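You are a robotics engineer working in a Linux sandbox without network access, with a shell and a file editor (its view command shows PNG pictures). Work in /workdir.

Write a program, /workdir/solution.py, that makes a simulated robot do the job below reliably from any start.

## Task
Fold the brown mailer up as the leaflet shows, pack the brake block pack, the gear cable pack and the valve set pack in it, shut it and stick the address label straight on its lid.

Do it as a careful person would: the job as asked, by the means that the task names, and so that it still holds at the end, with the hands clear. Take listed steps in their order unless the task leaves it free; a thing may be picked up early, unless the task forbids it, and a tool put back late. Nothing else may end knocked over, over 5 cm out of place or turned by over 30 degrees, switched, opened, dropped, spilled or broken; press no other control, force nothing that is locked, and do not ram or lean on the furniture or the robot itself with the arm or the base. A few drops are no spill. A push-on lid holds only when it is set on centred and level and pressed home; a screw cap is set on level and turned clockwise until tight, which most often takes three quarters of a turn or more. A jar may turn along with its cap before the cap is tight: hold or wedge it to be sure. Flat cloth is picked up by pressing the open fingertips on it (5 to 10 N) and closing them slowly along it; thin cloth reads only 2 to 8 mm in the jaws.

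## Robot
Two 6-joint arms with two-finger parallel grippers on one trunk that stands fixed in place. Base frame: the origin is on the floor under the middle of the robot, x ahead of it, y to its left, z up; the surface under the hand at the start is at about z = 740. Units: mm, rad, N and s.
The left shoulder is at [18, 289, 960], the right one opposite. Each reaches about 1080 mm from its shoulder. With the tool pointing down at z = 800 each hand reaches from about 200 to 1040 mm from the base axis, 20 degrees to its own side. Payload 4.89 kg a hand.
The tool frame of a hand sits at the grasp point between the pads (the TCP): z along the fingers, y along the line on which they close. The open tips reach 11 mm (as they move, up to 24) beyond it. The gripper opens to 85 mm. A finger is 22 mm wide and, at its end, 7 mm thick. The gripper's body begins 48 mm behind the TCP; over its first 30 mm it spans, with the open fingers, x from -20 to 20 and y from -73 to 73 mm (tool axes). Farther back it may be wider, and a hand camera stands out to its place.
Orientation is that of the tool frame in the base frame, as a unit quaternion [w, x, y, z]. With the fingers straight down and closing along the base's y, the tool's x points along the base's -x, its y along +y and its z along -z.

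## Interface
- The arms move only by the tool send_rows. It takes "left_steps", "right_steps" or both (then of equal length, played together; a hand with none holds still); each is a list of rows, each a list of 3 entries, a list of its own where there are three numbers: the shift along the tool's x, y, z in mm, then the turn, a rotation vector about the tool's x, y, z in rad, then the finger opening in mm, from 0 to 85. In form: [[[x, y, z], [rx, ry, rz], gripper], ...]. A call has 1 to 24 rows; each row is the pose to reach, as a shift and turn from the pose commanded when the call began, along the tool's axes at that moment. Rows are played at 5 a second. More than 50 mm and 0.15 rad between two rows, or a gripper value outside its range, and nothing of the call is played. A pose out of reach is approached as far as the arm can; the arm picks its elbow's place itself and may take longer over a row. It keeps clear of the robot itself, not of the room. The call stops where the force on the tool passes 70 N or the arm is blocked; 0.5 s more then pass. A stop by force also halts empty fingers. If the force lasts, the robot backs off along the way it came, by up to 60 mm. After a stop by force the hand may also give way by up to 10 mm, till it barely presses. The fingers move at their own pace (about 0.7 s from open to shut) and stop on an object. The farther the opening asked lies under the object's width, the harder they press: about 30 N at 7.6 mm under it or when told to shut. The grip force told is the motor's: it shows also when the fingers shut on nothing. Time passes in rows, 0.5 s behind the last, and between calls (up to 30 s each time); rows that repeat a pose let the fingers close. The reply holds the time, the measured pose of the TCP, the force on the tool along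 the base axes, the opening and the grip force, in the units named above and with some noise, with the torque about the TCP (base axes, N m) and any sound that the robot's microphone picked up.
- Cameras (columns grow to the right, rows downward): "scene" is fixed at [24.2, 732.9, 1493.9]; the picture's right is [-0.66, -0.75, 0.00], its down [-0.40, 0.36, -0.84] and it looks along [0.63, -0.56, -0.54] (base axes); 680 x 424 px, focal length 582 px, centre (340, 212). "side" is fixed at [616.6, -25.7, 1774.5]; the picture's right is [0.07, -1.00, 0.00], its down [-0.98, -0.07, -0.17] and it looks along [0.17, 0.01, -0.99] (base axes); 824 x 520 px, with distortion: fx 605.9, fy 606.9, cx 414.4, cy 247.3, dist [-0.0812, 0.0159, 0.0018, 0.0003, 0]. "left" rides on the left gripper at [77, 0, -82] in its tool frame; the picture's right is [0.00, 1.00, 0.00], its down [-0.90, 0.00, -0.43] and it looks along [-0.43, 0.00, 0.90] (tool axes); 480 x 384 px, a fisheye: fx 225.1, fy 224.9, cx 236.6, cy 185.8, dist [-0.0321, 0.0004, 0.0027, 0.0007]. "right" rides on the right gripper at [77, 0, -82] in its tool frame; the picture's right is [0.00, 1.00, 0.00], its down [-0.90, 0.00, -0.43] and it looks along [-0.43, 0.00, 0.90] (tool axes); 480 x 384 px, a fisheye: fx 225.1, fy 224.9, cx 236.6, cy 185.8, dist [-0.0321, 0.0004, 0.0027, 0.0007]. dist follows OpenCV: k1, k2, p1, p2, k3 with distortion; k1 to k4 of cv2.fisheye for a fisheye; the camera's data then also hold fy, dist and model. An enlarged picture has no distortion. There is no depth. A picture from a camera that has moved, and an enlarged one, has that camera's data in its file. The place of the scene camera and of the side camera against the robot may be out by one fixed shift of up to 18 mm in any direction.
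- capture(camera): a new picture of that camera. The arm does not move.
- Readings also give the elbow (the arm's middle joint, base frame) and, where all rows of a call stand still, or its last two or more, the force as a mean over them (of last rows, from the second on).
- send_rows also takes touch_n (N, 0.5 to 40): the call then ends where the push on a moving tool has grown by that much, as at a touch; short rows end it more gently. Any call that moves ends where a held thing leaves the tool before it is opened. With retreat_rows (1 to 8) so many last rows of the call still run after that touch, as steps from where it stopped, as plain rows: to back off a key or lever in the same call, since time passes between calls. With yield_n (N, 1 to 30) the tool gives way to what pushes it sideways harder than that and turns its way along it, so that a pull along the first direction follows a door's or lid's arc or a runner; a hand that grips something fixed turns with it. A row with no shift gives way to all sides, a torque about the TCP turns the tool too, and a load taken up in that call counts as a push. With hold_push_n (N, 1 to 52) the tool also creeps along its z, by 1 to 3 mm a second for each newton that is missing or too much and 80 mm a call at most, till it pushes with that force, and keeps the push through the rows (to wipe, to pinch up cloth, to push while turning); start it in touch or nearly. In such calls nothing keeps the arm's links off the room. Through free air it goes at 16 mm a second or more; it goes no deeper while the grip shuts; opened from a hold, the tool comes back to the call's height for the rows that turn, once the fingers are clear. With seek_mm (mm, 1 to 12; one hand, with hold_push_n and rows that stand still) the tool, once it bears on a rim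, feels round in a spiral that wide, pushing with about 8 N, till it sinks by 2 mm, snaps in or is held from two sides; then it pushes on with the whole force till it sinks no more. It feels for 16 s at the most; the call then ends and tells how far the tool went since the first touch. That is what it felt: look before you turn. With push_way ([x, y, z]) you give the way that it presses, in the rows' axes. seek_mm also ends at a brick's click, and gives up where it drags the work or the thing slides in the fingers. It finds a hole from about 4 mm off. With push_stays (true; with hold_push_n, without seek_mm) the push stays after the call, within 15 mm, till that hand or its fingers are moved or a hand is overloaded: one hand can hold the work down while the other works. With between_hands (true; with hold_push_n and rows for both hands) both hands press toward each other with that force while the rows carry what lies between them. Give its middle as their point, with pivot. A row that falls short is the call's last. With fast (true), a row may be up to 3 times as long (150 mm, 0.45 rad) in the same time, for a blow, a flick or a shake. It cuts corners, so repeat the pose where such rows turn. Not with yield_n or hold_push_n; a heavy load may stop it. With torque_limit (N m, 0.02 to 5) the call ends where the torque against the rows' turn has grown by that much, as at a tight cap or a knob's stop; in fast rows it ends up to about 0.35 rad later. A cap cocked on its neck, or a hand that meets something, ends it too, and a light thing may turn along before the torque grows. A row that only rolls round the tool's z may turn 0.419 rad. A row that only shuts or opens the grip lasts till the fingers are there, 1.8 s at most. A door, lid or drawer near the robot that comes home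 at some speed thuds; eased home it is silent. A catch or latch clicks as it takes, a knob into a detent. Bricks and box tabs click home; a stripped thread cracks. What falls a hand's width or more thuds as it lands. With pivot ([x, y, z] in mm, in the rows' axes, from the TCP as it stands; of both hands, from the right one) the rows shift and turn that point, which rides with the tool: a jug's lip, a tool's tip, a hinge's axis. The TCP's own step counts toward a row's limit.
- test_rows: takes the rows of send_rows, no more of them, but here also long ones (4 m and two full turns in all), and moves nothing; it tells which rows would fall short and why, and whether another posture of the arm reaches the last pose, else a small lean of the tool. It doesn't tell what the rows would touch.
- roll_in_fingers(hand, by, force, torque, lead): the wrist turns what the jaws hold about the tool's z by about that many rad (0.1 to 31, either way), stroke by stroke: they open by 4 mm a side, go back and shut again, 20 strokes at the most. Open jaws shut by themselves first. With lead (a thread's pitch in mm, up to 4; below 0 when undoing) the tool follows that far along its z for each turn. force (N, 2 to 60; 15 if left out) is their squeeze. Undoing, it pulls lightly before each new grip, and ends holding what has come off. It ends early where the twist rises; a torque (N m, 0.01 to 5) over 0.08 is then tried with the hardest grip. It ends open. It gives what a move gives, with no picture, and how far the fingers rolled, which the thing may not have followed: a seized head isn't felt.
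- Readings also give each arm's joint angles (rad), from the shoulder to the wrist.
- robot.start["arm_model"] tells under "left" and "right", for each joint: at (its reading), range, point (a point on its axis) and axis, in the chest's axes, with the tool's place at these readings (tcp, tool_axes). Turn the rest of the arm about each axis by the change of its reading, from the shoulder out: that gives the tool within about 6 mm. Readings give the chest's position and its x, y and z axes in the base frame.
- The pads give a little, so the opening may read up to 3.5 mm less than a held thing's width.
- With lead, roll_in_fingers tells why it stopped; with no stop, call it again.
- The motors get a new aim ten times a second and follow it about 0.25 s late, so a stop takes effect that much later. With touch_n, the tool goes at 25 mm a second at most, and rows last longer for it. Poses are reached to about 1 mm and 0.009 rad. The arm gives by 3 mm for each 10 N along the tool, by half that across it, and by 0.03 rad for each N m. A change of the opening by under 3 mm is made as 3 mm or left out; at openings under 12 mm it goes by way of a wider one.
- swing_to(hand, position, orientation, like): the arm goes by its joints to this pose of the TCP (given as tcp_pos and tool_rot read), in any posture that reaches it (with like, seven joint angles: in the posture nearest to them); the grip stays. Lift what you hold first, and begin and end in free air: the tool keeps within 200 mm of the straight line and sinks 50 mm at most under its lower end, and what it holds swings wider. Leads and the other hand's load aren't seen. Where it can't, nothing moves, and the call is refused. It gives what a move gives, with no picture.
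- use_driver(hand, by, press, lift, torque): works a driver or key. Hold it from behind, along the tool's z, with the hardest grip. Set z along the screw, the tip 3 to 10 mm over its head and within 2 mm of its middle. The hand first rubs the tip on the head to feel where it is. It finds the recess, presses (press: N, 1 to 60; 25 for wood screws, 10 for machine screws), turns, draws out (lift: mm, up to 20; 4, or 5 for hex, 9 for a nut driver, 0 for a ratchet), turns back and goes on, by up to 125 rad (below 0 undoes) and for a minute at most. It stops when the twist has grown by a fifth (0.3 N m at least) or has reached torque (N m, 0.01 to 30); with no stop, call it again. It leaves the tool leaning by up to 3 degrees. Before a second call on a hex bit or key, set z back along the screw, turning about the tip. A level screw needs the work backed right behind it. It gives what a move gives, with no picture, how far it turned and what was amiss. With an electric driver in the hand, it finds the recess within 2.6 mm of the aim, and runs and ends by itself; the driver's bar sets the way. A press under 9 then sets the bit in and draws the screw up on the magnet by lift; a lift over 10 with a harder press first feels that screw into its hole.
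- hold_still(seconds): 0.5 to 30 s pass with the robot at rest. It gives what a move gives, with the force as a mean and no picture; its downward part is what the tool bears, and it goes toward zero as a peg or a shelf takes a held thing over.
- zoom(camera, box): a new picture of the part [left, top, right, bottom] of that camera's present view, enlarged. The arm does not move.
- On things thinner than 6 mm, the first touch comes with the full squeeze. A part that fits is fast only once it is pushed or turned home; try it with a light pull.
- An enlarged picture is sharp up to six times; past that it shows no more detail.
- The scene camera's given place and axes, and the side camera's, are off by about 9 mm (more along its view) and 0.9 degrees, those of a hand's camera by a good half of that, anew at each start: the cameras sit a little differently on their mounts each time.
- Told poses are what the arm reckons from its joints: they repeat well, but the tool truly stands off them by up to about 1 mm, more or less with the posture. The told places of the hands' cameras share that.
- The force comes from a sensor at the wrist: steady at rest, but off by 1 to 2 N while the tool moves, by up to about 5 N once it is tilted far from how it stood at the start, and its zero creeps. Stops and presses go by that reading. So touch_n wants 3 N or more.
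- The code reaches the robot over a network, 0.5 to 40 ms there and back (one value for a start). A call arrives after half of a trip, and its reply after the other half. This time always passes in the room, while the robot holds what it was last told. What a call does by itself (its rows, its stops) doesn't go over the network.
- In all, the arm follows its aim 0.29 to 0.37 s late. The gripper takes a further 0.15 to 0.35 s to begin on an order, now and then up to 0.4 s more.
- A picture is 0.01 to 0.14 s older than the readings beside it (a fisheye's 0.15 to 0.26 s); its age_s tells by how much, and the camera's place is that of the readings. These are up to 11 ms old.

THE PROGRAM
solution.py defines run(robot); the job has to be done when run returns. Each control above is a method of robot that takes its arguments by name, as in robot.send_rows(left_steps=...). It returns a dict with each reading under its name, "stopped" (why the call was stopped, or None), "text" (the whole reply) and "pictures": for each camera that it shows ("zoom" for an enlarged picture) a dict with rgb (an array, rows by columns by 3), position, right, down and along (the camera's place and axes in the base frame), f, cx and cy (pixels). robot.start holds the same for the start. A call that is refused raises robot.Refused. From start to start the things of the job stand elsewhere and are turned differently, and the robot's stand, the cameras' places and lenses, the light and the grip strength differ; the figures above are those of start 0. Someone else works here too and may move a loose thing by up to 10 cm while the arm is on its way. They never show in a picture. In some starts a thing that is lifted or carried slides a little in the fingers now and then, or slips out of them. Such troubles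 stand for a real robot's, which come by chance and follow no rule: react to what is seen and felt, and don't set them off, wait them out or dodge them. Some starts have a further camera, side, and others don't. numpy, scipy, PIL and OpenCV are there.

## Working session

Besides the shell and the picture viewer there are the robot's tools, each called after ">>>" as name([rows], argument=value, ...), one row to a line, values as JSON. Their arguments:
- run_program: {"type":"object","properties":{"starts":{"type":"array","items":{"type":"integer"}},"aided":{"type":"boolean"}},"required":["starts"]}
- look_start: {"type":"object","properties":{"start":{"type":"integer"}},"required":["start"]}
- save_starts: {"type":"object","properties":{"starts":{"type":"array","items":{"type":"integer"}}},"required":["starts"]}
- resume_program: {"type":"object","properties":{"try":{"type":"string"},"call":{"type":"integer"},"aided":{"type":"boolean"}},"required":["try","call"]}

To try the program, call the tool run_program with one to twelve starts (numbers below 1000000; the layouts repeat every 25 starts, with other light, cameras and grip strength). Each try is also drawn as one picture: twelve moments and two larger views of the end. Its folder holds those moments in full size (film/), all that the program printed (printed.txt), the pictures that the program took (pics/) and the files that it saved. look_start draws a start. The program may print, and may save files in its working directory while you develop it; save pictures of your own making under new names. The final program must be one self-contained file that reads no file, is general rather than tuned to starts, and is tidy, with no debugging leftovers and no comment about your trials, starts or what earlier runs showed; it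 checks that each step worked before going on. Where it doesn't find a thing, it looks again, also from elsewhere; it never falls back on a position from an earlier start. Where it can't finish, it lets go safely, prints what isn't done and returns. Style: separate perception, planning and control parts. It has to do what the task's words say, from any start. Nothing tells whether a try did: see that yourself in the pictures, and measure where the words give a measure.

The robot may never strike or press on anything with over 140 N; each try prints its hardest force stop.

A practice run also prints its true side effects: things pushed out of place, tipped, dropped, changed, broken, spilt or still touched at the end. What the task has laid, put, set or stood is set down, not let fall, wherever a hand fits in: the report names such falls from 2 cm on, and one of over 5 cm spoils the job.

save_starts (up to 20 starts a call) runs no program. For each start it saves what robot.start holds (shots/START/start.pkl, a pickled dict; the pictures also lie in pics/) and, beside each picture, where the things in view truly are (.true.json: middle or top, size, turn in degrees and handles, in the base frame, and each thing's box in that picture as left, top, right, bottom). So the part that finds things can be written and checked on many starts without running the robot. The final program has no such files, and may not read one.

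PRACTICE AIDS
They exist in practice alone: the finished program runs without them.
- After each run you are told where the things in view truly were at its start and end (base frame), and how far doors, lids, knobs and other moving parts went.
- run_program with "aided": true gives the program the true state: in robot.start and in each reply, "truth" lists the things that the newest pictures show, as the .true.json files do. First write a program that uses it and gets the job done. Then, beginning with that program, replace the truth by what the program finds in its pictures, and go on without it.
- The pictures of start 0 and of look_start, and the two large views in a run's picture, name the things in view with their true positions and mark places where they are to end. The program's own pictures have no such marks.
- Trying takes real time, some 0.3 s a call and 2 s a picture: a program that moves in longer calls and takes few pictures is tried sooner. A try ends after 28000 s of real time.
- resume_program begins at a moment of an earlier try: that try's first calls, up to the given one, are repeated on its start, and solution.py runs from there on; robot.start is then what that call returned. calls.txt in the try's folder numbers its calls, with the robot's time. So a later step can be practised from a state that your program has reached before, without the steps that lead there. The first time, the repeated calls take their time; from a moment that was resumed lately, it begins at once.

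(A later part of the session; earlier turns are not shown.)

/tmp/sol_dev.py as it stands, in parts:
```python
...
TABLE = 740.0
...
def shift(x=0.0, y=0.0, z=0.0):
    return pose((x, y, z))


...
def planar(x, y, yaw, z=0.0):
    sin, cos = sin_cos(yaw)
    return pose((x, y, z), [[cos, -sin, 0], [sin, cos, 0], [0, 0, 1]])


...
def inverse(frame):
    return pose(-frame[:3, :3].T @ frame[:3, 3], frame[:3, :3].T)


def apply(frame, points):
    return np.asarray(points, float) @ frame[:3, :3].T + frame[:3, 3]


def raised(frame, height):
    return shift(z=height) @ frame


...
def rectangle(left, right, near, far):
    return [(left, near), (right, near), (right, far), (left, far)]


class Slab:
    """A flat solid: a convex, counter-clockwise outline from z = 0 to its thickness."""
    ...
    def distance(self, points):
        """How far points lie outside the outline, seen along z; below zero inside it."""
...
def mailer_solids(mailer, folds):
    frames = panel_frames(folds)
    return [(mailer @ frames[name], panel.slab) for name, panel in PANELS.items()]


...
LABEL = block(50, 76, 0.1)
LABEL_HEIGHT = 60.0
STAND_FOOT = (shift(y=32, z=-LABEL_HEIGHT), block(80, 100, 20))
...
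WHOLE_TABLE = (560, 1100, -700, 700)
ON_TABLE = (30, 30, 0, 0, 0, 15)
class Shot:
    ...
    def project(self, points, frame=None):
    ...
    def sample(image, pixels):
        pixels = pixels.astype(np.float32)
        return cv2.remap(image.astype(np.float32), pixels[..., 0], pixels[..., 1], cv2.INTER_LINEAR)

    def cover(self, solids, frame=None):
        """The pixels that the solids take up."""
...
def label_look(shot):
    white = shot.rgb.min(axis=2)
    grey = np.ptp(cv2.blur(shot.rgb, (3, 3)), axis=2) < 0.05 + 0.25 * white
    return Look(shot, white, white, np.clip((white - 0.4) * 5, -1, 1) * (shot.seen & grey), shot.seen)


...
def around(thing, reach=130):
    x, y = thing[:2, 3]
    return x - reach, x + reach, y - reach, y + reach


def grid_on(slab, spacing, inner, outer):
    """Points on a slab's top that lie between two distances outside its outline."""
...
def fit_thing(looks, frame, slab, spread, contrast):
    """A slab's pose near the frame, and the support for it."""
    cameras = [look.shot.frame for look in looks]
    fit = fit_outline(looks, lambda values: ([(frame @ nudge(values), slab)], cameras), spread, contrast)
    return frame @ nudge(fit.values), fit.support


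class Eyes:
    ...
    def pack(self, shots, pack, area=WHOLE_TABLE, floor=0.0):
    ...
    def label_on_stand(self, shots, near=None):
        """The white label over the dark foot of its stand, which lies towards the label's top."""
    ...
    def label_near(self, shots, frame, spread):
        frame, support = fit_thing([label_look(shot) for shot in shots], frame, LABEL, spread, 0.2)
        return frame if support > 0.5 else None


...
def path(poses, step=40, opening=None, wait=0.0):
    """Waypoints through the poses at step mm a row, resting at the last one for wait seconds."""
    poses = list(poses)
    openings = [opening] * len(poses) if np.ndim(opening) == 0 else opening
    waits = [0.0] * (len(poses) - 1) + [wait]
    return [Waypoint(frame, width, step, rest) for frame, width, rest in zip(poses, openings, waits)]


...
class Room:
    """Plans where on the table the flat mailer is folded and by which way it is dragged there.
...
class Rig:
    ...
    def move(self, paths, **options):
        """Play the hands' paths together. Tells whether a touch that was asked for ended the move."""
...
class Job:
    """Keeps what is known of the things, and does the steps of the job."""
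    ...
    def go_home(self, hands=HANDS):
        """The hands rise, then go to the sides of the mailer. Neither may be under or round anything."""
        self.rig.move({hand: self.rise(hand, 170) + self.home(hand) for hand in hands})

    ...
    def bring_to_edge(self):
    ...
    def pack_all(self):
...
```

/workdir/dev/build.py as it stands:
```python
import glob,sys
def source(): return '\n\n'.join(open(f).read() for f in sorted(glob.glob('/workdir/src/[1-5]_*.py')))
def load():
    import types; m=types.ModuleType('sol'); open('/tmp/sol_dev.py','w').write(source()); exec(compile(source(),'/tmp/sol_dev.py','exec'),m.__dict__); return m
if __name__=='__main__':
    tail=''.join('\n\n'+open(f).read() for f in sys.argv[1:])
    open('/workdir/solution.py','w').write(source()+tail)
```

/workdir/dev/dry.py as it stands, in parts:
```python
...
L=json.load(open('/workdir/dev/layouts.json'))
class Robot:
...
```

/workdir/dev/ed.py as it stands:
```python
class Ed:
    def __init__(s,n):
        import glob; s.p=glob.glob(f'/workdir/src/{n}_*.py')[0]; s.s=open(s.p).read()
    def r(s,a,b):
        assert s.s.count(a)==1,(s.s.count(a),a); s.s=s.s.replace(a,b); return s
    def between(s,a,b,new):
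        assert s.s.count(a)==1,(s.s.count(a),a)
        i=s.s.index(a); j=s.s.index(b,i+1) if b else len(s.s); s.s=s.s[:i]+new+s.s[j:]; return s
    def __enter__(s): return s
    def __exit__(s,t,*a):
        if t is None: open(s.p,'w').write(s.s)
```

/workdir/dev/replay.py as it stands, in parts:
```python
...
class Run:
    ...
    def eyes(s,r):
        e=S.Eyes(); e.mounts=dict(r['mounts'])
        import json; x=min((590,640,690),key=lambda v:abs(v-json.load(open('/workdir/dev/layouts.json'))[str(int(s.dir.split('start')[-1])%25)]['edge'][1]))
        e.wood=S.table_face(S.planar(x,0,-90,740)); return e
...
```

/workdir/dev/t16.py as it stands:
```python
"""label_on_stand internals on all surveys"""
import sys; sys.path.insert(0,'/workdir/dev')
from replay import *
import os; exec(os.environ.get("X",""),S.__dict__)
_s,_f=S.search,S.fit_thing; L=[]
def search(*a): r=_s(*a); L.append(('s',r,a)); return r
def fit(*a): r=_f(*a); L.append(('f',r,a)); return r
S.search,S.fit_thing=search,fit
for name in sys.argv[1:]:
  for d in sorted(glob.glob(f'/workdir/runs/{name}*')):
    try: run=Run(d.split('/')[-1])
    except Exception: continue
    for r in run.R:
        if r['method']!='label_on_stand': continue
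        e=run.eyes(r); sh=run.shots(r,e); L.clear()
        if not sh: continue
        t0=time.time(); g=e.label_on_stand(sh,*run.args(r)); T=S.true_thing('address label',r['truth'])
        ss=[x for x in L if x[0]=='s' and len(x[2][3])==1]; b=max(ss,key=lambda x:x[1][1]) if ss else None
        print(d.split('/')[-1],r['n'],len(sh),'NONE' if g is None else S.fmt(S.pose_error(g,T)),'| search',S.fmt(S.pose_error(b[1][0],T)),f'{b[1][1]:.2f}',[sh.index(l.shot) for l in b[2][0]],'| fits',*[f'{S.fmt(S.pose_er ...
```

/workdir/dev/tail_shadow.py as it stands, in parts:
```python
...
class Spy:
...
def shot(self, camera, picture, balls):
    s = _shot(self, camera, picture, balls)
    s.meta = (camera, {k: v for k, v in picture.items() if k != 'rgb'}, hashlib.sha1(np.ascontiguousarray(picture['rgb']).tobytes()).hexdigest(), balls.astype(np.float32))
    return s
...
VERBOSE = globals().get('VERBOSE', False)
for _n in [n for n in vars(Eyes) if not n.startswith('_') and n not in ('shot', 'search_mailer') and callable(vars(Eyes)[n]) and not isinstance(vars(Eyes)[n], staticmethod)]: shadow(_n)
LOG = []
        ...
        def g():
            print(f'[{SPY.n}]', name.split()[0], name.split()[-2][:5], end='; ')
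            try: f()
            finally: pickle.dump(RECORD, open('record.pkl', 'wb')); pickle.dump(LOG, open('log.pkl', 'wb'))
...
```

View /workdir/pics/t.png

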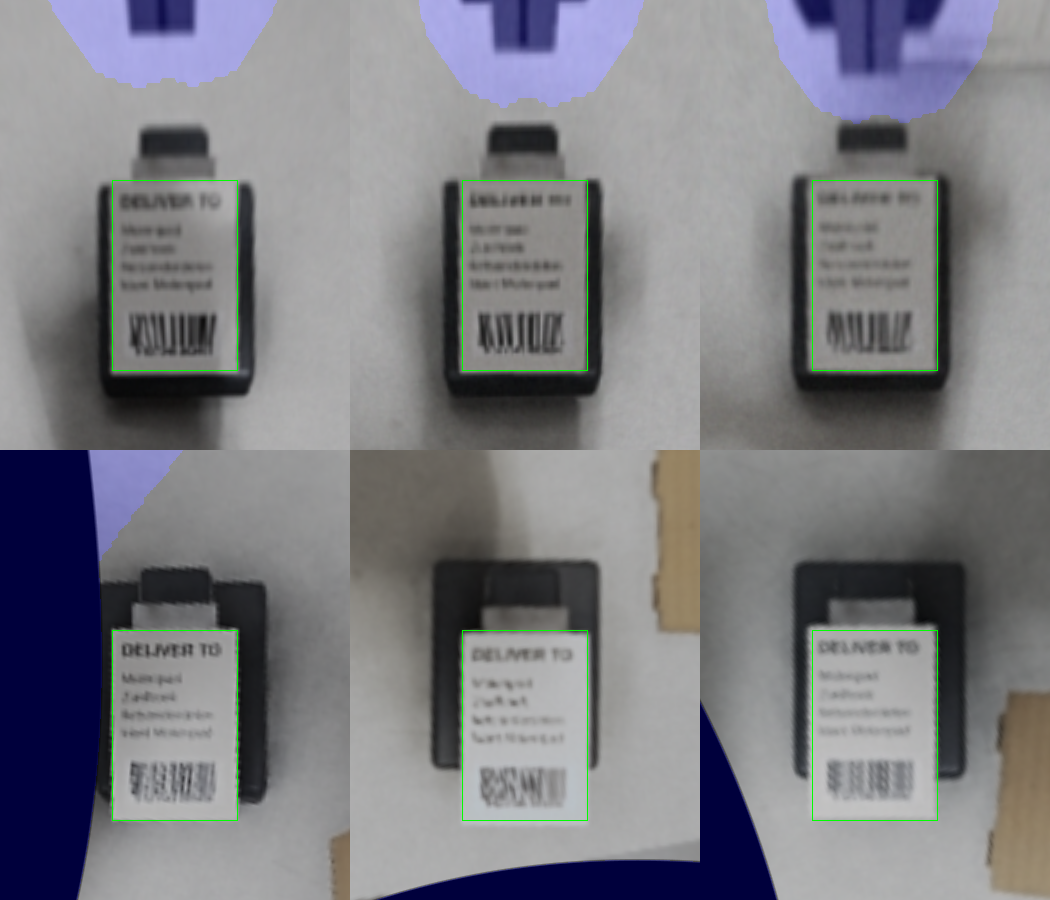

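```bash
cd /workdir; export OMP_NUM_THREADS=1; cp -r src dev/src_w10a; python3 - <<'E'
import sys; sys.path.insert(0,'dev')
from ed import Ed
with Ed(1) as e:
    e.r("LABEL_HEIGHT = 60.0\n", "LABEL_HEIGHT = 60.0\nBARCODE = Slab(rectangle(-16, 16, -31, -16), 0)\n")
with Ed(2) as e:
    e.between("    def label_on_stand(", "    def label_near(", '''    def label_on_stand(self, shots, near=None):
        """The white label over the dark foot of its stand, which lies towards the label's top."""
        looks = [label_look(shot) for shot in shots]
        if near is not None:
            return self.label_over(looks, near @ STAND_FOOT[0])
        dark, ring = (grid_on(STAND_FOOT[1], *rule) for rule in ((8, -np.inf, -2), (20, 25, 50)))
        stands = [search(looks, [(dark, -1), (ring, 0.7)], (*WHOLE_TABLE[:2], y, y + 200), range(0, 180, 30))
                  for y in range(*WHOLE_TABLE[2:], 200)]
        labels = (self.label_over(looks, stand) for stand, _ in sorted(stands, key=lambda option: -option[1])[:4])
        return next((label for label in labels if label is not None), None)

    @staticmethod
    def label_over(looks, stand):
        place, foot = STAND_FOOT
        lift = (0, 0, LABEL_HEIGHT)
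        dark, ring = (apply(place, grid_on(foot, *rule)) + lift for rule in ((8, -np.inf, -2), (20, 25, 50)))
        white = grid_on(LABEL, 8, -np.inf, -2) + lift
        look = max(looks, key=lambda look: np.count_nonzero(look.shot.cover([(stand, foot)]) & look.usable))

        def turned(yaw):
            camera = apply(inverse(planar(*stand[:2, 3], yaw, TABLE) @ shift(y=-place[1, 3])), look.shot.frame[:3, 3])
            through = dark + (camera - dark) * (LABEL_HEIGHT - dark[:, 2:]) / (camera[2] - dark[:, 2:])
            groups = [(white, 1), (dark[LABEL.distance(through) > 2], -1), (ring, 0.5)]
            return search([look], groups, around(stand, 70), [yaw])

        frame, score = max(map(turned, range(0, 360, 6)), key=lambda option: option[1])
        return fit_label(look, raised(frame, LABEL_HEIGHT), ON_TABLE) if score > 0.55 else None

''')
    e.r('''class Eyes:
''', '''def fit_label(look, frame, spread):
    """The label's pose near the frame, or None. Its print has edges too, so the barcode picks the right fit."""
    def tone(place, points):
        return look.shot.sample(look.tone, look.shot.project(apply(place, points))[None]).mean()

    bars = grid_on(BARCODE, 2, -np.inf, 0)
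    paper = np.array([(x, y, 0) for x in range(-16, 17, 4) for y in (-35, -12, -9)])
    fits = [fit_thing([look], frame @ shift(y=y), LABEL, spread, 0.3) for y in (0, -8, 8)]
    scores = [1 - tone(place, bars) / (tone(place, paper) + 0.01) + 0.1 * support for place, support in fits]
    frame, support = fits[np.argmax(scores)]
    return frame if max(scores) > 0.17 and support > 0.25 else None


class Eyes:
''')
E
sed -i "s/(n, 'search_mailer')/XX/; s/not in ('shot', 'search_mailer')/not in ('shot', 'search_mailer')/" dev/tail_shadow.py
cat >> dev/t16.py <<'E'
E
python3 dev/t16.py 082 081 070 077 2>&1 | cut -c1-150; cat dev/dry.py
```

```text
082_start25 28 8 (-0.8 0.1 -0.0) | search (-1.4 -0.3 -3.0) 0.71 [6] | fits (-0.8 0.1 -0.0)1.00 (-0.8 0.0 -0.0)1.00 (-0.8 0.1 -0.0)1.00 0.6s
082_start25 361 1 (-0.6 -0.6 0.2) | search (-2.0 -2.9 -3.0) 0.89 [0] | fits (-0.6 -0.6 0.2)1.00 (-0.6 -0.6 0.2)1.00 (-0.5 -0.6 0.3)1.00 0.2s
082_start28 28 8 (-1.0 -0.6 -0.1) | search (0.4 0.9 5.0) 0.80 [6] | fits (-1.0 -0.7 -0.2)0.86 (-1.0 -0.8 -0.2)0.86 (-1.0 -0.6 -0.1)0.86 0.5s
082_start28 345 1 (-0.6 -1.9 0.1) | search (-0.4 -2.6 -1.0) 0.84 [0] | fits (-0.6 -1.9 0.1)1.00 (-0.6 -1.9 0.1)1.00 (-0.6 -1.9 0.1)1.00 0.2s
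082_start31 28 8 (-1.2 0.5 0.1) | search (-0.9 -1.8 -2.0) 0.78 [4] | fits (-1.2 0.5 0.1)1.00 (-1.2 0.5 0.1)1.00 (-1.2 0.5 0.1)1.00 0.5s
082_start33 28 8 (-0.5 -1.6 -0.9) | search (-1.3 0.5 -10.0) 0.89 [6] | fits (-0.5 -1.6 -0.9)0.94 (-0.5 -1.6 -0.9)0.94 (-0.3 9.5 -1.0)0.88 0.6s
082_start33 338 1 (-0.9 -1.0 -0.2) | search (0.6 -2.7 2.0) 0.80 [0] | fits (-0.9 -1.0 -0.2)0.90 (-0.9 -1.0 -0.1)0.90 (-0.9 -1.0 -0.2)0.92 0.2s
082_start35 28 8 (-0.7 1.2 0.3) | search (-2.0 5.0 -6.0) 0.68 [4] | fits (-0.7 1.2 0.3)1.00 (-0.7 1.2 0.3)1.00 (-0.1 12.7 -0.2)0.81 0.6s
082_start35 335 1 (-1.5 -1.0 1.1) | search (-2.9 -0.8 0.0) 0.87 [0] | fits (-2.1 -0.9 0.1)0.81 (-1.5 -1.0 1.1)0.91 (-1.5 -1.0 1.1)0.91 0.2s
082_start36 28 8 (-1.1 1.8 0.1) | search (-3.1 0.7 -1.0) 0.76 [4] | fits (-1.1 1.8 0.2)1.00 (-1.1 1.8 0.1)1.00 (-1.1 12.2 0.1)0.86 0.7s
082_start36 33 1 NONE | search (480.5 -65.4 89.0) 0.52 [0] | fits 0.9s
082_start36 37 1 (-2.1 1.0 0.4) | search (-3.1 0.7 -1.0) 0.92 [0] | fits (-2.1 1.0 0.4)0.91 (-2.1 0.9 0.4)0.91 (-2.1 1.0 0.4)0.91 0.3s
081_start12 28 8 (-0.7 -0.3 0.6) | search (-2.1 0.7 2.0) 0.75 [6] | fits (-0.7 -0.3 0.6)0.94 (-0.6 -10.9 1.1)0.90 (-0.8 9.9 0.9)0.75 0.6s
081_start12 424 1 (-0.6 -1.6 0.5) | search (0.6 5.7 2.0) 0.75 [0] | fits (-0.6 9.5 0.8)0.87 (-0.6 -1.6 0.5)0.89 (-0.6 9.5 0.8)0.87 0.2s
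081_start5 28 8 (-0.7 -1.0 -0.5) | search (0.3 -2.0 -2.0) 0.75 [6] | fits (-0.7 -1.0 -0.5)1.00 (-0.7 -12.1 -0.2)1.00 (-0.3 9.3 -1.3)0.86 0.5s
081_start5 378 1 (-0.9 -1.7 -0.2) | search (-1.0 0.4 -2.0) 0.80 [0] | fits (-0.9 -1.7 -0.1)0.96 (-0.9 -1.7 -0.2)0.96 (-0.6 9.4 0.0)0.87 0.2s
081_start9 28 8 (-1.0 0.3 0.6) | search (-3.0 -1.0 0.0) 0.80 [6] | fits (-1.0 0.3 0.6)0.97 (-0.9 -10.7 0.7)0.97 (-1.0 10.3 -0.0)0.80 0.5s
081_start9 383 1 (-1.1 -1.1 0.4) | search (0.6 -1.7 0.0) 0.88 [0] | fits (-1.1 -1.1 0.4)0.91 (-1.1 -10.5 0.5)0.73 (-1.0 10.5 0.0)0.89 0.2s
070_start1 28 8 (-0.9 0.6 -0.3) | search (1.9 1.2 -1.0) 0.88 [6] | fits (-0.9 0.6 -0.3)1.00 (-1.1 -10.4 -0.5)0.93 (-0.9 11.1 -0.4)0.82 0.5s
070_start1 363 1 (-0.7 -0.1 0.1) | search (-0.8 -2.4 -1.0) 0.87 [0] | fits (-0.7 -0.1 0.1)0.96 (-0.7 -0.1 0.1)0.96 (-0.7 -0.1 0.1)0.96 0.2s
070_start12 28 8 (-0.6 -0.3 0.6) | search (-2.1 0.7 2.0) 0.75 [6] | fits (-0.6 -0.3 0.6)0.97 (-0.4 -11.1 1.0)1.00 (-0.7 9.9 0.3)0.75 0.6s
070_start5 28 8 (-0.5 -1.3 -0.5) | search (0.3 -2.0 -2.0) 0.75 [6] | fits (-0.5 -1.3 -0.5)1.00 (-0.5 -1.3 -0.5)1.00 (-0.1 9.1 -1.5)0.81 0.5s
070_start9 28 8 (-1.0 -0.2 0.0) | search (1.0 -1.0 0.0) 0.79 [6] | fits (-1.0 -0.2 0.0)0.97 (-1.0 -11.2 0.3)1.00 (-0.9 10.2 0.1)0.84 0.5s
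077_start12 28 8 (-0.7 -0.4 0.7) | search (-2.1 0.7 2.0) 0.75 [6] | fits (-0.7 -0.4 0.7)0.94 (-0.5 -11.4 0.9)0.97 (-0.7 9.8 0.4)0.78 0.6s
077_start5 28 8 (-1.2 -1.0 -0.3) | search (0.3 -2.0 4.0) 0.76 [6] | fits (-1.2 -1.0 -0.3)1.00 (-1.2 -1.0 -0.3)1.00 (-0.1 9.3 -0.9)0.84 0.5s
077_start7 28 8 (-0.1 0.1 0.3) | search (-2.2 -0.5 3.0) 0.83 [4] | fits (-0.1 0.1 0.3)0.94 (-0.1 0.1 0.3)0.94 (-0.1 0.1 0.3)0.94 0.6s
077_start7 383 1 (0.0 -1.0 0.5) | search (2.1 0.6 3.0) 0.79 [0] | fits (0.1 -1.0 0.7)1.00 (0.1 -1.0 0.7)1.00 (0.0 -1.0 0.5)1.00 0.2s
077_start9 28 8 (-0.9 0.1 0.1) | search (1.0 -1.0 0.0) 0.80 [6] | fits (-0.9 0.1 0.1)0.97 (-0.9 -10.8 0.2)0.96 (-0.8 10.3 -0.2)0.84 0.6s
"""Kinematic dry run with scripted eyes: reach, hand-hand, hand-thing clearances."""
import sys,json,time,pickle,inspect; sys.path.insert(0,'/workdir/dev')
import build,numpy as np,model; S=build.load()
from scipy.spatial import cKDTree
from scipy.spatial.transform import Rotation as Rot
L=json.load(open('/workdir/dev/layouts.json'))
class Robot:
    class Refused(Exception): pass
    def __init__(s,i):
        s.start=pickle.load(open(f'/workdir/shots/{i}/start.pkl','rb')); s.r=dict(s.start); s.r['text']='heard: click'
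        s.arm={h:S.Arm(s.start,h) for h in S.HANDS}; s.q={h:np.array(s.start[h+'_joint angles'])[S.Arm.MOVING] for h in S.HANDS}
        s.T={h:S.Rig(s).measured(h) for h in S.HANDS}; s.w={h:85 for h in S.HANDS}; s.log=[]; s.calls=0; s.rows=0
    def hold_still(s,seconds): s.calls+=1; return s.r
    def send_rows(s,**k):
        s.calls+=1; T0=dict(s.T); n=len(k.get('left_steps') or k['right_steps']); s.rows+=n+2.5; assert n<=24
        tag='/'.join([f.function for f in inspect.stack(0)[3:] if f.filename.startswith('/tmp/sol') and f.function not in('run','play','action','<lambda>','work')][:2])
        for j in range(n):
            sp={}
            for h in S.HANDS:
                sp[h]=0
                if h+'_steps' in k:
                    p,r,w=k[h+'_steps'][j]; T=T0[h]@S.pose(p,Rot.from_rotvec(r).as_matrix()); d,a=S.apart(s.T[h],T); assert d<=50 and a<=8.59,(d,a,tag)
                    s.T[h],s.w[h],sp[h]=T,w,d; q=s.arm[h].solve(T,s.q[h]); assert q is not None,tag; s.q[h]=q
            s.log.append([tag,dict(s.T),dict(s.w),sp,s.job.mailer,dict(s.job.folds),None,{p:f for p,f in s.job.packs.items() if p is not s.job.carried},dict(s.q)])
        s.r=dict(s.r)
        for h in S.HANDS:
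            x,y,z,w=Rot.from_matrix(s.T[h][:3,:3]).as_quat(); s.r[h+'_tool_rot']=[w,x,y,z]; s.r[h+'_tcp_pos']=s.T[h][:3,3]
            s.r[h+'_joint angles']=np.insert(s.q[h],2,0); s.r[h+'_grip_width']=s.w[h]
        return s.r
def dry(i,full=True):
    l=L[str(i)]; e=min((590,640,690),key=lambda v:abs(v-l['edge'][1])); P=lambda v,z=740:S.planar(v[0],v[1],v[3],z)
    rb=Robot(i); job=rb.job=S.Job(rb); g=job.rig; lab=P(l['address label'],800); npic=[0]
    def who(): return [f.function for f in inspect.stack(0)[2:4]][0]
    def feel(h,T,force=4):
        w=who(); p=S.apply(T,(0,0,24))
        if w=='feel_edge':
            a=g.aim[h]
            if p[0]-a[0,3]>50: g.move({h:S.path([S.shift(x=e-11-a[0,3])@a],8)}); return True
            if p[0]>e-11: return True
        hit=w in('hold','shove'); g.move({h:S.path([S.raised(T,5*hit)],8)}); return hit
    ck=g.check
    def check(rows):
        try: ck(rows)
        except S.Trouble as x:
            h='left' if 'left' in str(x) else 'right'; q=g.joints(h)
            for n,(T,w) in enumerate(rows[h]):
                q2=g.arms[h].solve(T,q)
                if q2 is None: break
                q=q2
            print('   ',x,[f.function for f in inspect.stack(0)[2:6]],n,len(rows[h]),S.apply(S.inverse(job.mailer)@T,(0,0,24)).round(),T[:3,3].round(),np.round(q,2).tolist()); raise
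    g.check=check
    g.feel=feel; g.bear_down=lambda *a:None; job.holds=lambda p:True; job.is_in=lambda p:True
    g.width=lambda h:3 if who()=='slide' else g.opening[h]
    def shots(c=S.HANDS): npic[0]+=len(c); return []
    job.shots=shots; E=job.eyes; E.shot=lambda *a:None
    E.flat_mailer=lambda s:P(l['brown mailer']); E.calibrate=lambda s,m:m; E.label_on_stand=lambda s,a=None:lab; E.label_near=lambda s,f,*a:f
    E.pack=lambda s,p,*a:job.packs.get(p,P(l[p.name]))
    def mailer(s,near,G,loose):
        for r in rb.log:
            if r[6] is None and len(G)>1: r[6]=G[0]
        return near,G[0]
    E.mailer=mailer; t=time.time(); out=''
    for n,f in job.steps():
        try: f()
        except S.Trouble as x: out=f'FAILED {n}: {x}'; break
    sh=sum(r[0].startswith('shove') for r in rb.log)
    print(i,out,'calls',rb.calls,'time',round(rb.rows*.2),'pics',npic[0],'shove rows',sh,'y',job.station[1,3].round() if job.station is not None else '',round(time.time()-t))
    W={}
    def note(k,v,lim):
        if v<lim: W[k]=min(W.get(k,99),round(float(v)))
    arms=[model.Arm(rb.start,h) for h in S.HANDS]
    for n,(tag,T,w,sp,M,A,B,packs,q) in enumerate(rb.log):
        if max(sp.values())<.5 or M is None: continue
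        if np.linalg.norm(T['left'][:3,3]-T['right'][:3,3])<380 and n%2: note(tag+':arms',model.arms_gap(arms,[q[h] for h in S.HANDS],[w[h] for h in S.HANDS]),10)
        for h in S.HANDS:
            if sp[h]<.5: continue
            C,N=model.cloud(w[h]); C=S.apply(T[h],C[::3]); N=N[::3]
            if C[:,2].min()>965: continue
            def gap(solids,K=C):
                o=99
                for F,sl in solids:
                    Q=S.apply(S.inverse(F),K); dz=np.abs(Q[:,2]-sl.thickness/2)-sl.thickness/2
                    k=(dz<15)&(Q[:,:2]>sl.corners.min(0)-15).all(1)&(Q[:,:2]<sl.corners.max(0)+15).all(1)
                    if k.any(): o=min(o,np.hypot(np.maximum(sl.distance(Q[k]),0),np.maximum(dz[k],0)).min())
                return o
            k=(C[:,0]>e)&(N!='pad')&(N!='finger')
            if k.any(): note(f'{tag}:{h[0]}:table',C[k,2].min()-740,8)
            if 'label' not in tag: note(f'{tag}:{h[0]}:stand',gap([(lab@S.STAND_FOOT[0],S.STAND_FOOT[1]),(lab@S.shift(y=12,z=-60),S.block(50,100,60))]),12)
            near=sorted(packs,key=lambda p:S.apart(packs[p],T[h])[0])[1 if tag.split('/')[0] in('pick','shove','feel','grip') or 'pick' in tag or 'shove' in tag else 0:]
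            note(f'{tag}:{h[0]}:pack',gap([(packs[p],p.slab) for p in near]),6)
            if sp[h]>21 and 'drag' not in tag and (full or any(x in tag for x in('put_in','pick','shove','label','slide','feel_edge'))):
                v=max(gap(S.mailer_solids(M,F)) for F in(A,B or A))
                if v<4: note(f'{tag}:{h[0]}:mailer@{np.round(S.apply(S.inverse(M)@T[h],(0,0,24))).astype(int).tolist() if full else ""}',v,4)
    if W: print('   ',W)
if __name__=='__main__':
    for a in sys.argv[1:]: dry(int(a.rstrip('f')),a.endswith('f'))
```

```bash
cd /workdir; export OMP_NUM_THREADS=1; python3 - <<'E'
import sys; sys.path.insert(0,'dev')
from ed import Ed
with Ed(3) as e:
    e.r("        for x, y in offsets[1:]:\n", "        for room, (x, y) in product((30, 12), offsets[1:]):\n")
    e.r("gaps[-1] > 30 and suits(spot)", "gaps[-1] > room and suits(spot)")
    e.r("range(-200, 201, 15), repeat=2)", "range(-192, 193, 12), repeat=2)")
E
cat > dev/mc.py <<'E'
"""Planning-only Monte Carlo: python3 dev/mc.py noise seeds layouts..."""
import sys; sys.path.insert(0,'/workdir/dev')
from dry import *
def trial(i,seed,noise):
    rng=np.random.default_rng(seed); l=L[str(i)]; e=min((590,640,690),key=lambda v:abs(v-l['edge'][1]))
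    P=lambda v,z=740:S.planar(v[0]+rng.normal()*noise,v[1]+rng.normal()*noise,v[3]+rng.normal()*noise/3,z)
    rb=Robot(i); job=rb.job=S.Job(rb); g=job.rig
    job.label=P(l['address label'],800); job.mailer=P(l['brown mailer']); job.packs={p:P(l[p.name]) for p in S.PACKS}
    job.room=S.Room(S.planar(e+rng.normal(),0,-90,740)); g.table_front=e; job.go_home(); n=[0]
    def feel(h,T,force=4):
        w=inspect.stack(0)[1].function; hit=w in('hold','shove'); n[0]+=w=='shove'; g.move({h:S.path([S.raised(T,5*hit)],40)}); return hit
    g.feel=feel; g.bear_down=lambda *a:None; job.holds=lambda p:True; job.is_in=lambda p:True
    g.width=lambda h:3 if inspect.stack(0)[1].function=='slide' else g.opening[h]
    job.shots=lambda c=0:[]; job.eyes.pack=lambda s,p,*a:job.packs[p]; job.eyes.mailer=lambda s,near,G,loose:(near,G[0])
    try:
        job.bring_to_edge(); a=n[0]; job.folds=dict(S.OPEN_BOX); job.go_home(); job.pack_all()
    except S.Trouble as x: return f'FAIL({"pack" if job.folds else "edge"}: {x})'
    return f'{a}+{n[0]-a}'
if __name__=='__main__':
    noise=float(sys.argv[1])
    for i in sys.argv[3:] or range(25):
        t=time.time(); print(i,*[trial(int(i),s,noise) for s in range(int(sys.argv[2]))],f'{time.time()-t:.0f}s',flush=True)
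E
timeout 560 python3 dev/mc.py 1.5 4 11 1 4 5 7 8 > /tmp/a.txt & timeout 560 python3 dev/mc.py 1.5 4 12 13 14 15 17 20 21 > /tmp/b.txt; wait; cat /tmp/a.txt /tmp/b.txt
```

```text
11 1+0 1+0 1+0 1+0 30s
1 0+0 1+0 0+0 1+0 12s
4 2+0 2+0 2+0 2+0 23s
5 2+0 2+0 4+0 4+0 20s
7 0+2 0+2 0+2 0+2 26s
8 0+0 0+0 0+0 0+0 10s
12 3+1 3+1 3+1 3+1 29s
13 2+0 2+0 2+0 2+0 16s
14 0+0 0+0 0+0 0+0 11s
15 FAIL(edge: there is no free place for the gear cable pack) 4+0 FAIL(edge: there is no free place for the gear cable pack) 4+0 53s
17 0+0 0+0 0+0 0+0 11s
20 4+0 4+0 4+0 4+0 34s
21 0+2 0+2 0+2 0+2 22s
```

```bash
cd /workdir; export OMP_NUM_THREADS=1; python3 - <<'E'
import json,numpy as np
L=json.load(open('/workdir/dev/layouts.json'))
for i in range(25):
    l=L[str(i)]; print(i,l['edge'][1],*[str([int(v[0]),int(v[1]),int(v[3])]).replace(' ','') for k,v in l.items() if k not in('edge','cams','label stand')])
E
cat dev/topview.py | head -40
```

```text
0 589 [746,-34,-92] [907,-231,-174] [697,-347,96] [807,-354,-116] [879,333,-57]
1 591 [717,28,-91] [856,-219,-95] [743,-317,106] [935,-322,75] [708,331,-59]
2 593 [797,-63,-118] [892,-415,-70] [793,-434,-41] [761,-323,-52] [806,297,-120]
3 580 [724,15,-62] [864,-201,42] [732,-262,-80] [851,-382,-29] [833,302,-65]
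4 637 [861,42,68] [702,-214,13] [958,-191,10] [895,-363,-85] [885,369,-71]
5 594 [709,27,-100] [703,-271,-157] [833,-318,-115] [857,-177,-11] [660,330,-100]
6 587 [697,26,-86] [763,-378,19] [801,-207,67] [665,-258,-179] [896,270,-64]
7 639 [741,47,-101] [1019,-172,82] [835,-184,175] [828,-316,113] [877,320,-129]
8 592 [735,-37,-104] [689,-361,-155] [864,-335,116] [925,-244,-152] [757,385,-116]
9 587 [823,-62,43] [675,-411,109] [856,-453,120] [779,-285,165] [783,275,-90]
10 588 [730,-56,-85] [826,-310,62] [671,-332,121] [762,-469,-23] [905,188,-90]
11 596 [704,-12,-100] [746,-355,-107] [893,-333,-37] [802,-233,27] [769,255,-95]
12 684 [869,8,67] [756,-323,-103] [922,-305,122] [1005,-124,116] [781,348,-98]
13 587 [682,117,-87] [671,-225,115] [762,-349,-130] [811,-87,10] [875,415,-82]
14 596 [720,-95,-100] [905,-358,39] [952,-487,58] [734,-410,91] [898,200,-115]
15 589 [755,-42,-94] [650,-278,-14] [863,-274,5] [729,-391,-80] [680,295,-69]
16 591 [739,-6,-90] [760,-255,16] [895,-358,79] [885,-227,-135] [871,358,-109]
17 593 [783,23,-147] [931,-325,-176] [734,-380,166] [780,-265,-53] [799,341,-109]
18 637 [762,-54,-121] [895,-462,28] [726,-404,96] [791,-340,87] [951,307,-121]
19 576 [743,77,-128] [679,-308,-13] [876,-356,35] [816,-226,134] [916,318,-74]
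20 599 [784,73,-54] [661,-267,153] [684,-160,-34] [779,-324,-94] [761,355,-68]
21 691 [846,-23,52] [832,-356,-159] [1007,-366,-83] [941,-217,74] [772,363,-124]
22 590 [763,-85,-86] [918,-394,-87] [790,-357,-85] [704,-407,-41] [873,215,-72]
23 590 [738,-36,-116] [809,-323,-60] [664,-326,-128] [897,-327,-171] [872,230,-67]
24 644 [867,99,60] [691,-293,-72] [873,-259,9] [790,-182,-12] [942,380,-99]
from base import *
import pickle,cv2,sys
def project(c,P):
    d=np.asarray(P,float)-np.array(c['position']); X=d@np.array(c['right']);Y=d@np.array(c['down']);Z=d@np.array(c['along'])
    x,y=X/Z,Y/Z; k=c.get('dist')
    if k is not None and 'fish' in str(c.get('model')):
        r=np.hypot(X,Y); t=np.arctan2(r,Z); s=t*(1+k[0]*t**2+k[1]*t**4+k[2]*t**6+k[3]*t**8)/np.maximum(r,1e-9); x,y=X*s,Y*s
    elif k is not None:
        r2=x*x+y*y; s=1+k[0]*r2+k[1]*r2**2; x,y=x*s+2*k[2]*x*y+k[3]*(r2+2*x*x),y*s+k[2]*(r2+2*y*y)+2*k[3]*x*y
    return np.stack([c['cx']+c['f']*x,c['cy']+c.get('fy',c['f'])*y],-1)
def top(c,x=(520,1200),y=(-700,700),z=740,s=4):
    X,Y=np.meshgrid(np.arange(x[1],x[0],-s),np.arange(y[1],y[0],-s),indexing='ij')
    uv=project(c,np.stack([X,Y,0*X+z],-1)).astype(np.float32)
    return cv2.remap(c['rgb'],uv[...,0],uv[...,1],cv2.INTER_LINEAR)
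if __name__=='__main__':
    ims=[]
    for i in range(25):
        st=pickle.load(open(f'/workdir/shots/{i}/start.pkl','rb')); im=top(st['pictures']['side'])[...,::-1].copy()
        cv2.line(im,(0,145),(350,145),(0,0,255),1); cv2.line(im,(175,0),(175,170),(0,0,255),1); cv2.putText(im,str(i),(3,14),0,0.5,(0,255,255),1); ims.append(im)
    cv2.imwrite('/workdir/pics/tops.png',np.vstack([np.hstack(ims[i:i+5]) for i in range(0,25,5)]))
```

```bash
cd /workdir; export OMP_NUM_THREADS=1; cat > /tmp/d.py <<'E'
import sys; sys.path.insert(0,'/workdir/dev')
from mc import *
import cv2
_p=S.Room.parking; ims=[]
def parking(self,pack,packs,mailer,suits):
    job=inspect.stack(0)[1].frame.f_locals['self']; im=np.full((420,560,3),255,np.uint8)
    def dr(sol,c):
        for F,sl in sol:
            P=S.apply(F,sl.rims[0]); cv2.polylines(im,[np.column_stack([(400-P[:,1])/1.8,(1200-P[:,0])/1.8]).astype(np.int32)],True,c,1)
    dr(mailer,(0,0,0)); dr(S.mailer_solids(job.station,{})+[(job.station,S.LOW_SWEEP)],(180,180,180)); dr([(f,p.slab) for p,f in packs.items()],(255,0,0)); dr([(job.label,S.LABEL)],(0,150,0)); dr([(packs[pack],pack.slab)],(0,0,255))
    ims.append(im)
    s=_p(self,pack,packs,mailer,suits); dr([(s,pack.slab)],(0,200,255)); return s
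S.Room.parking=parking
print(trial(15,0,1.5))
ims=ims[:6]+[0*ims[0]]*(6-len(ims)); cv2.imwrite('/workdir/pics/t.png',np.vstack([np.hstack(ims[:3]),np.hstack(ims[3:])]))
E
python3 /tmp/d.py
```

```text
FAIL(edge: there is no free place for the gear cable pack)
```

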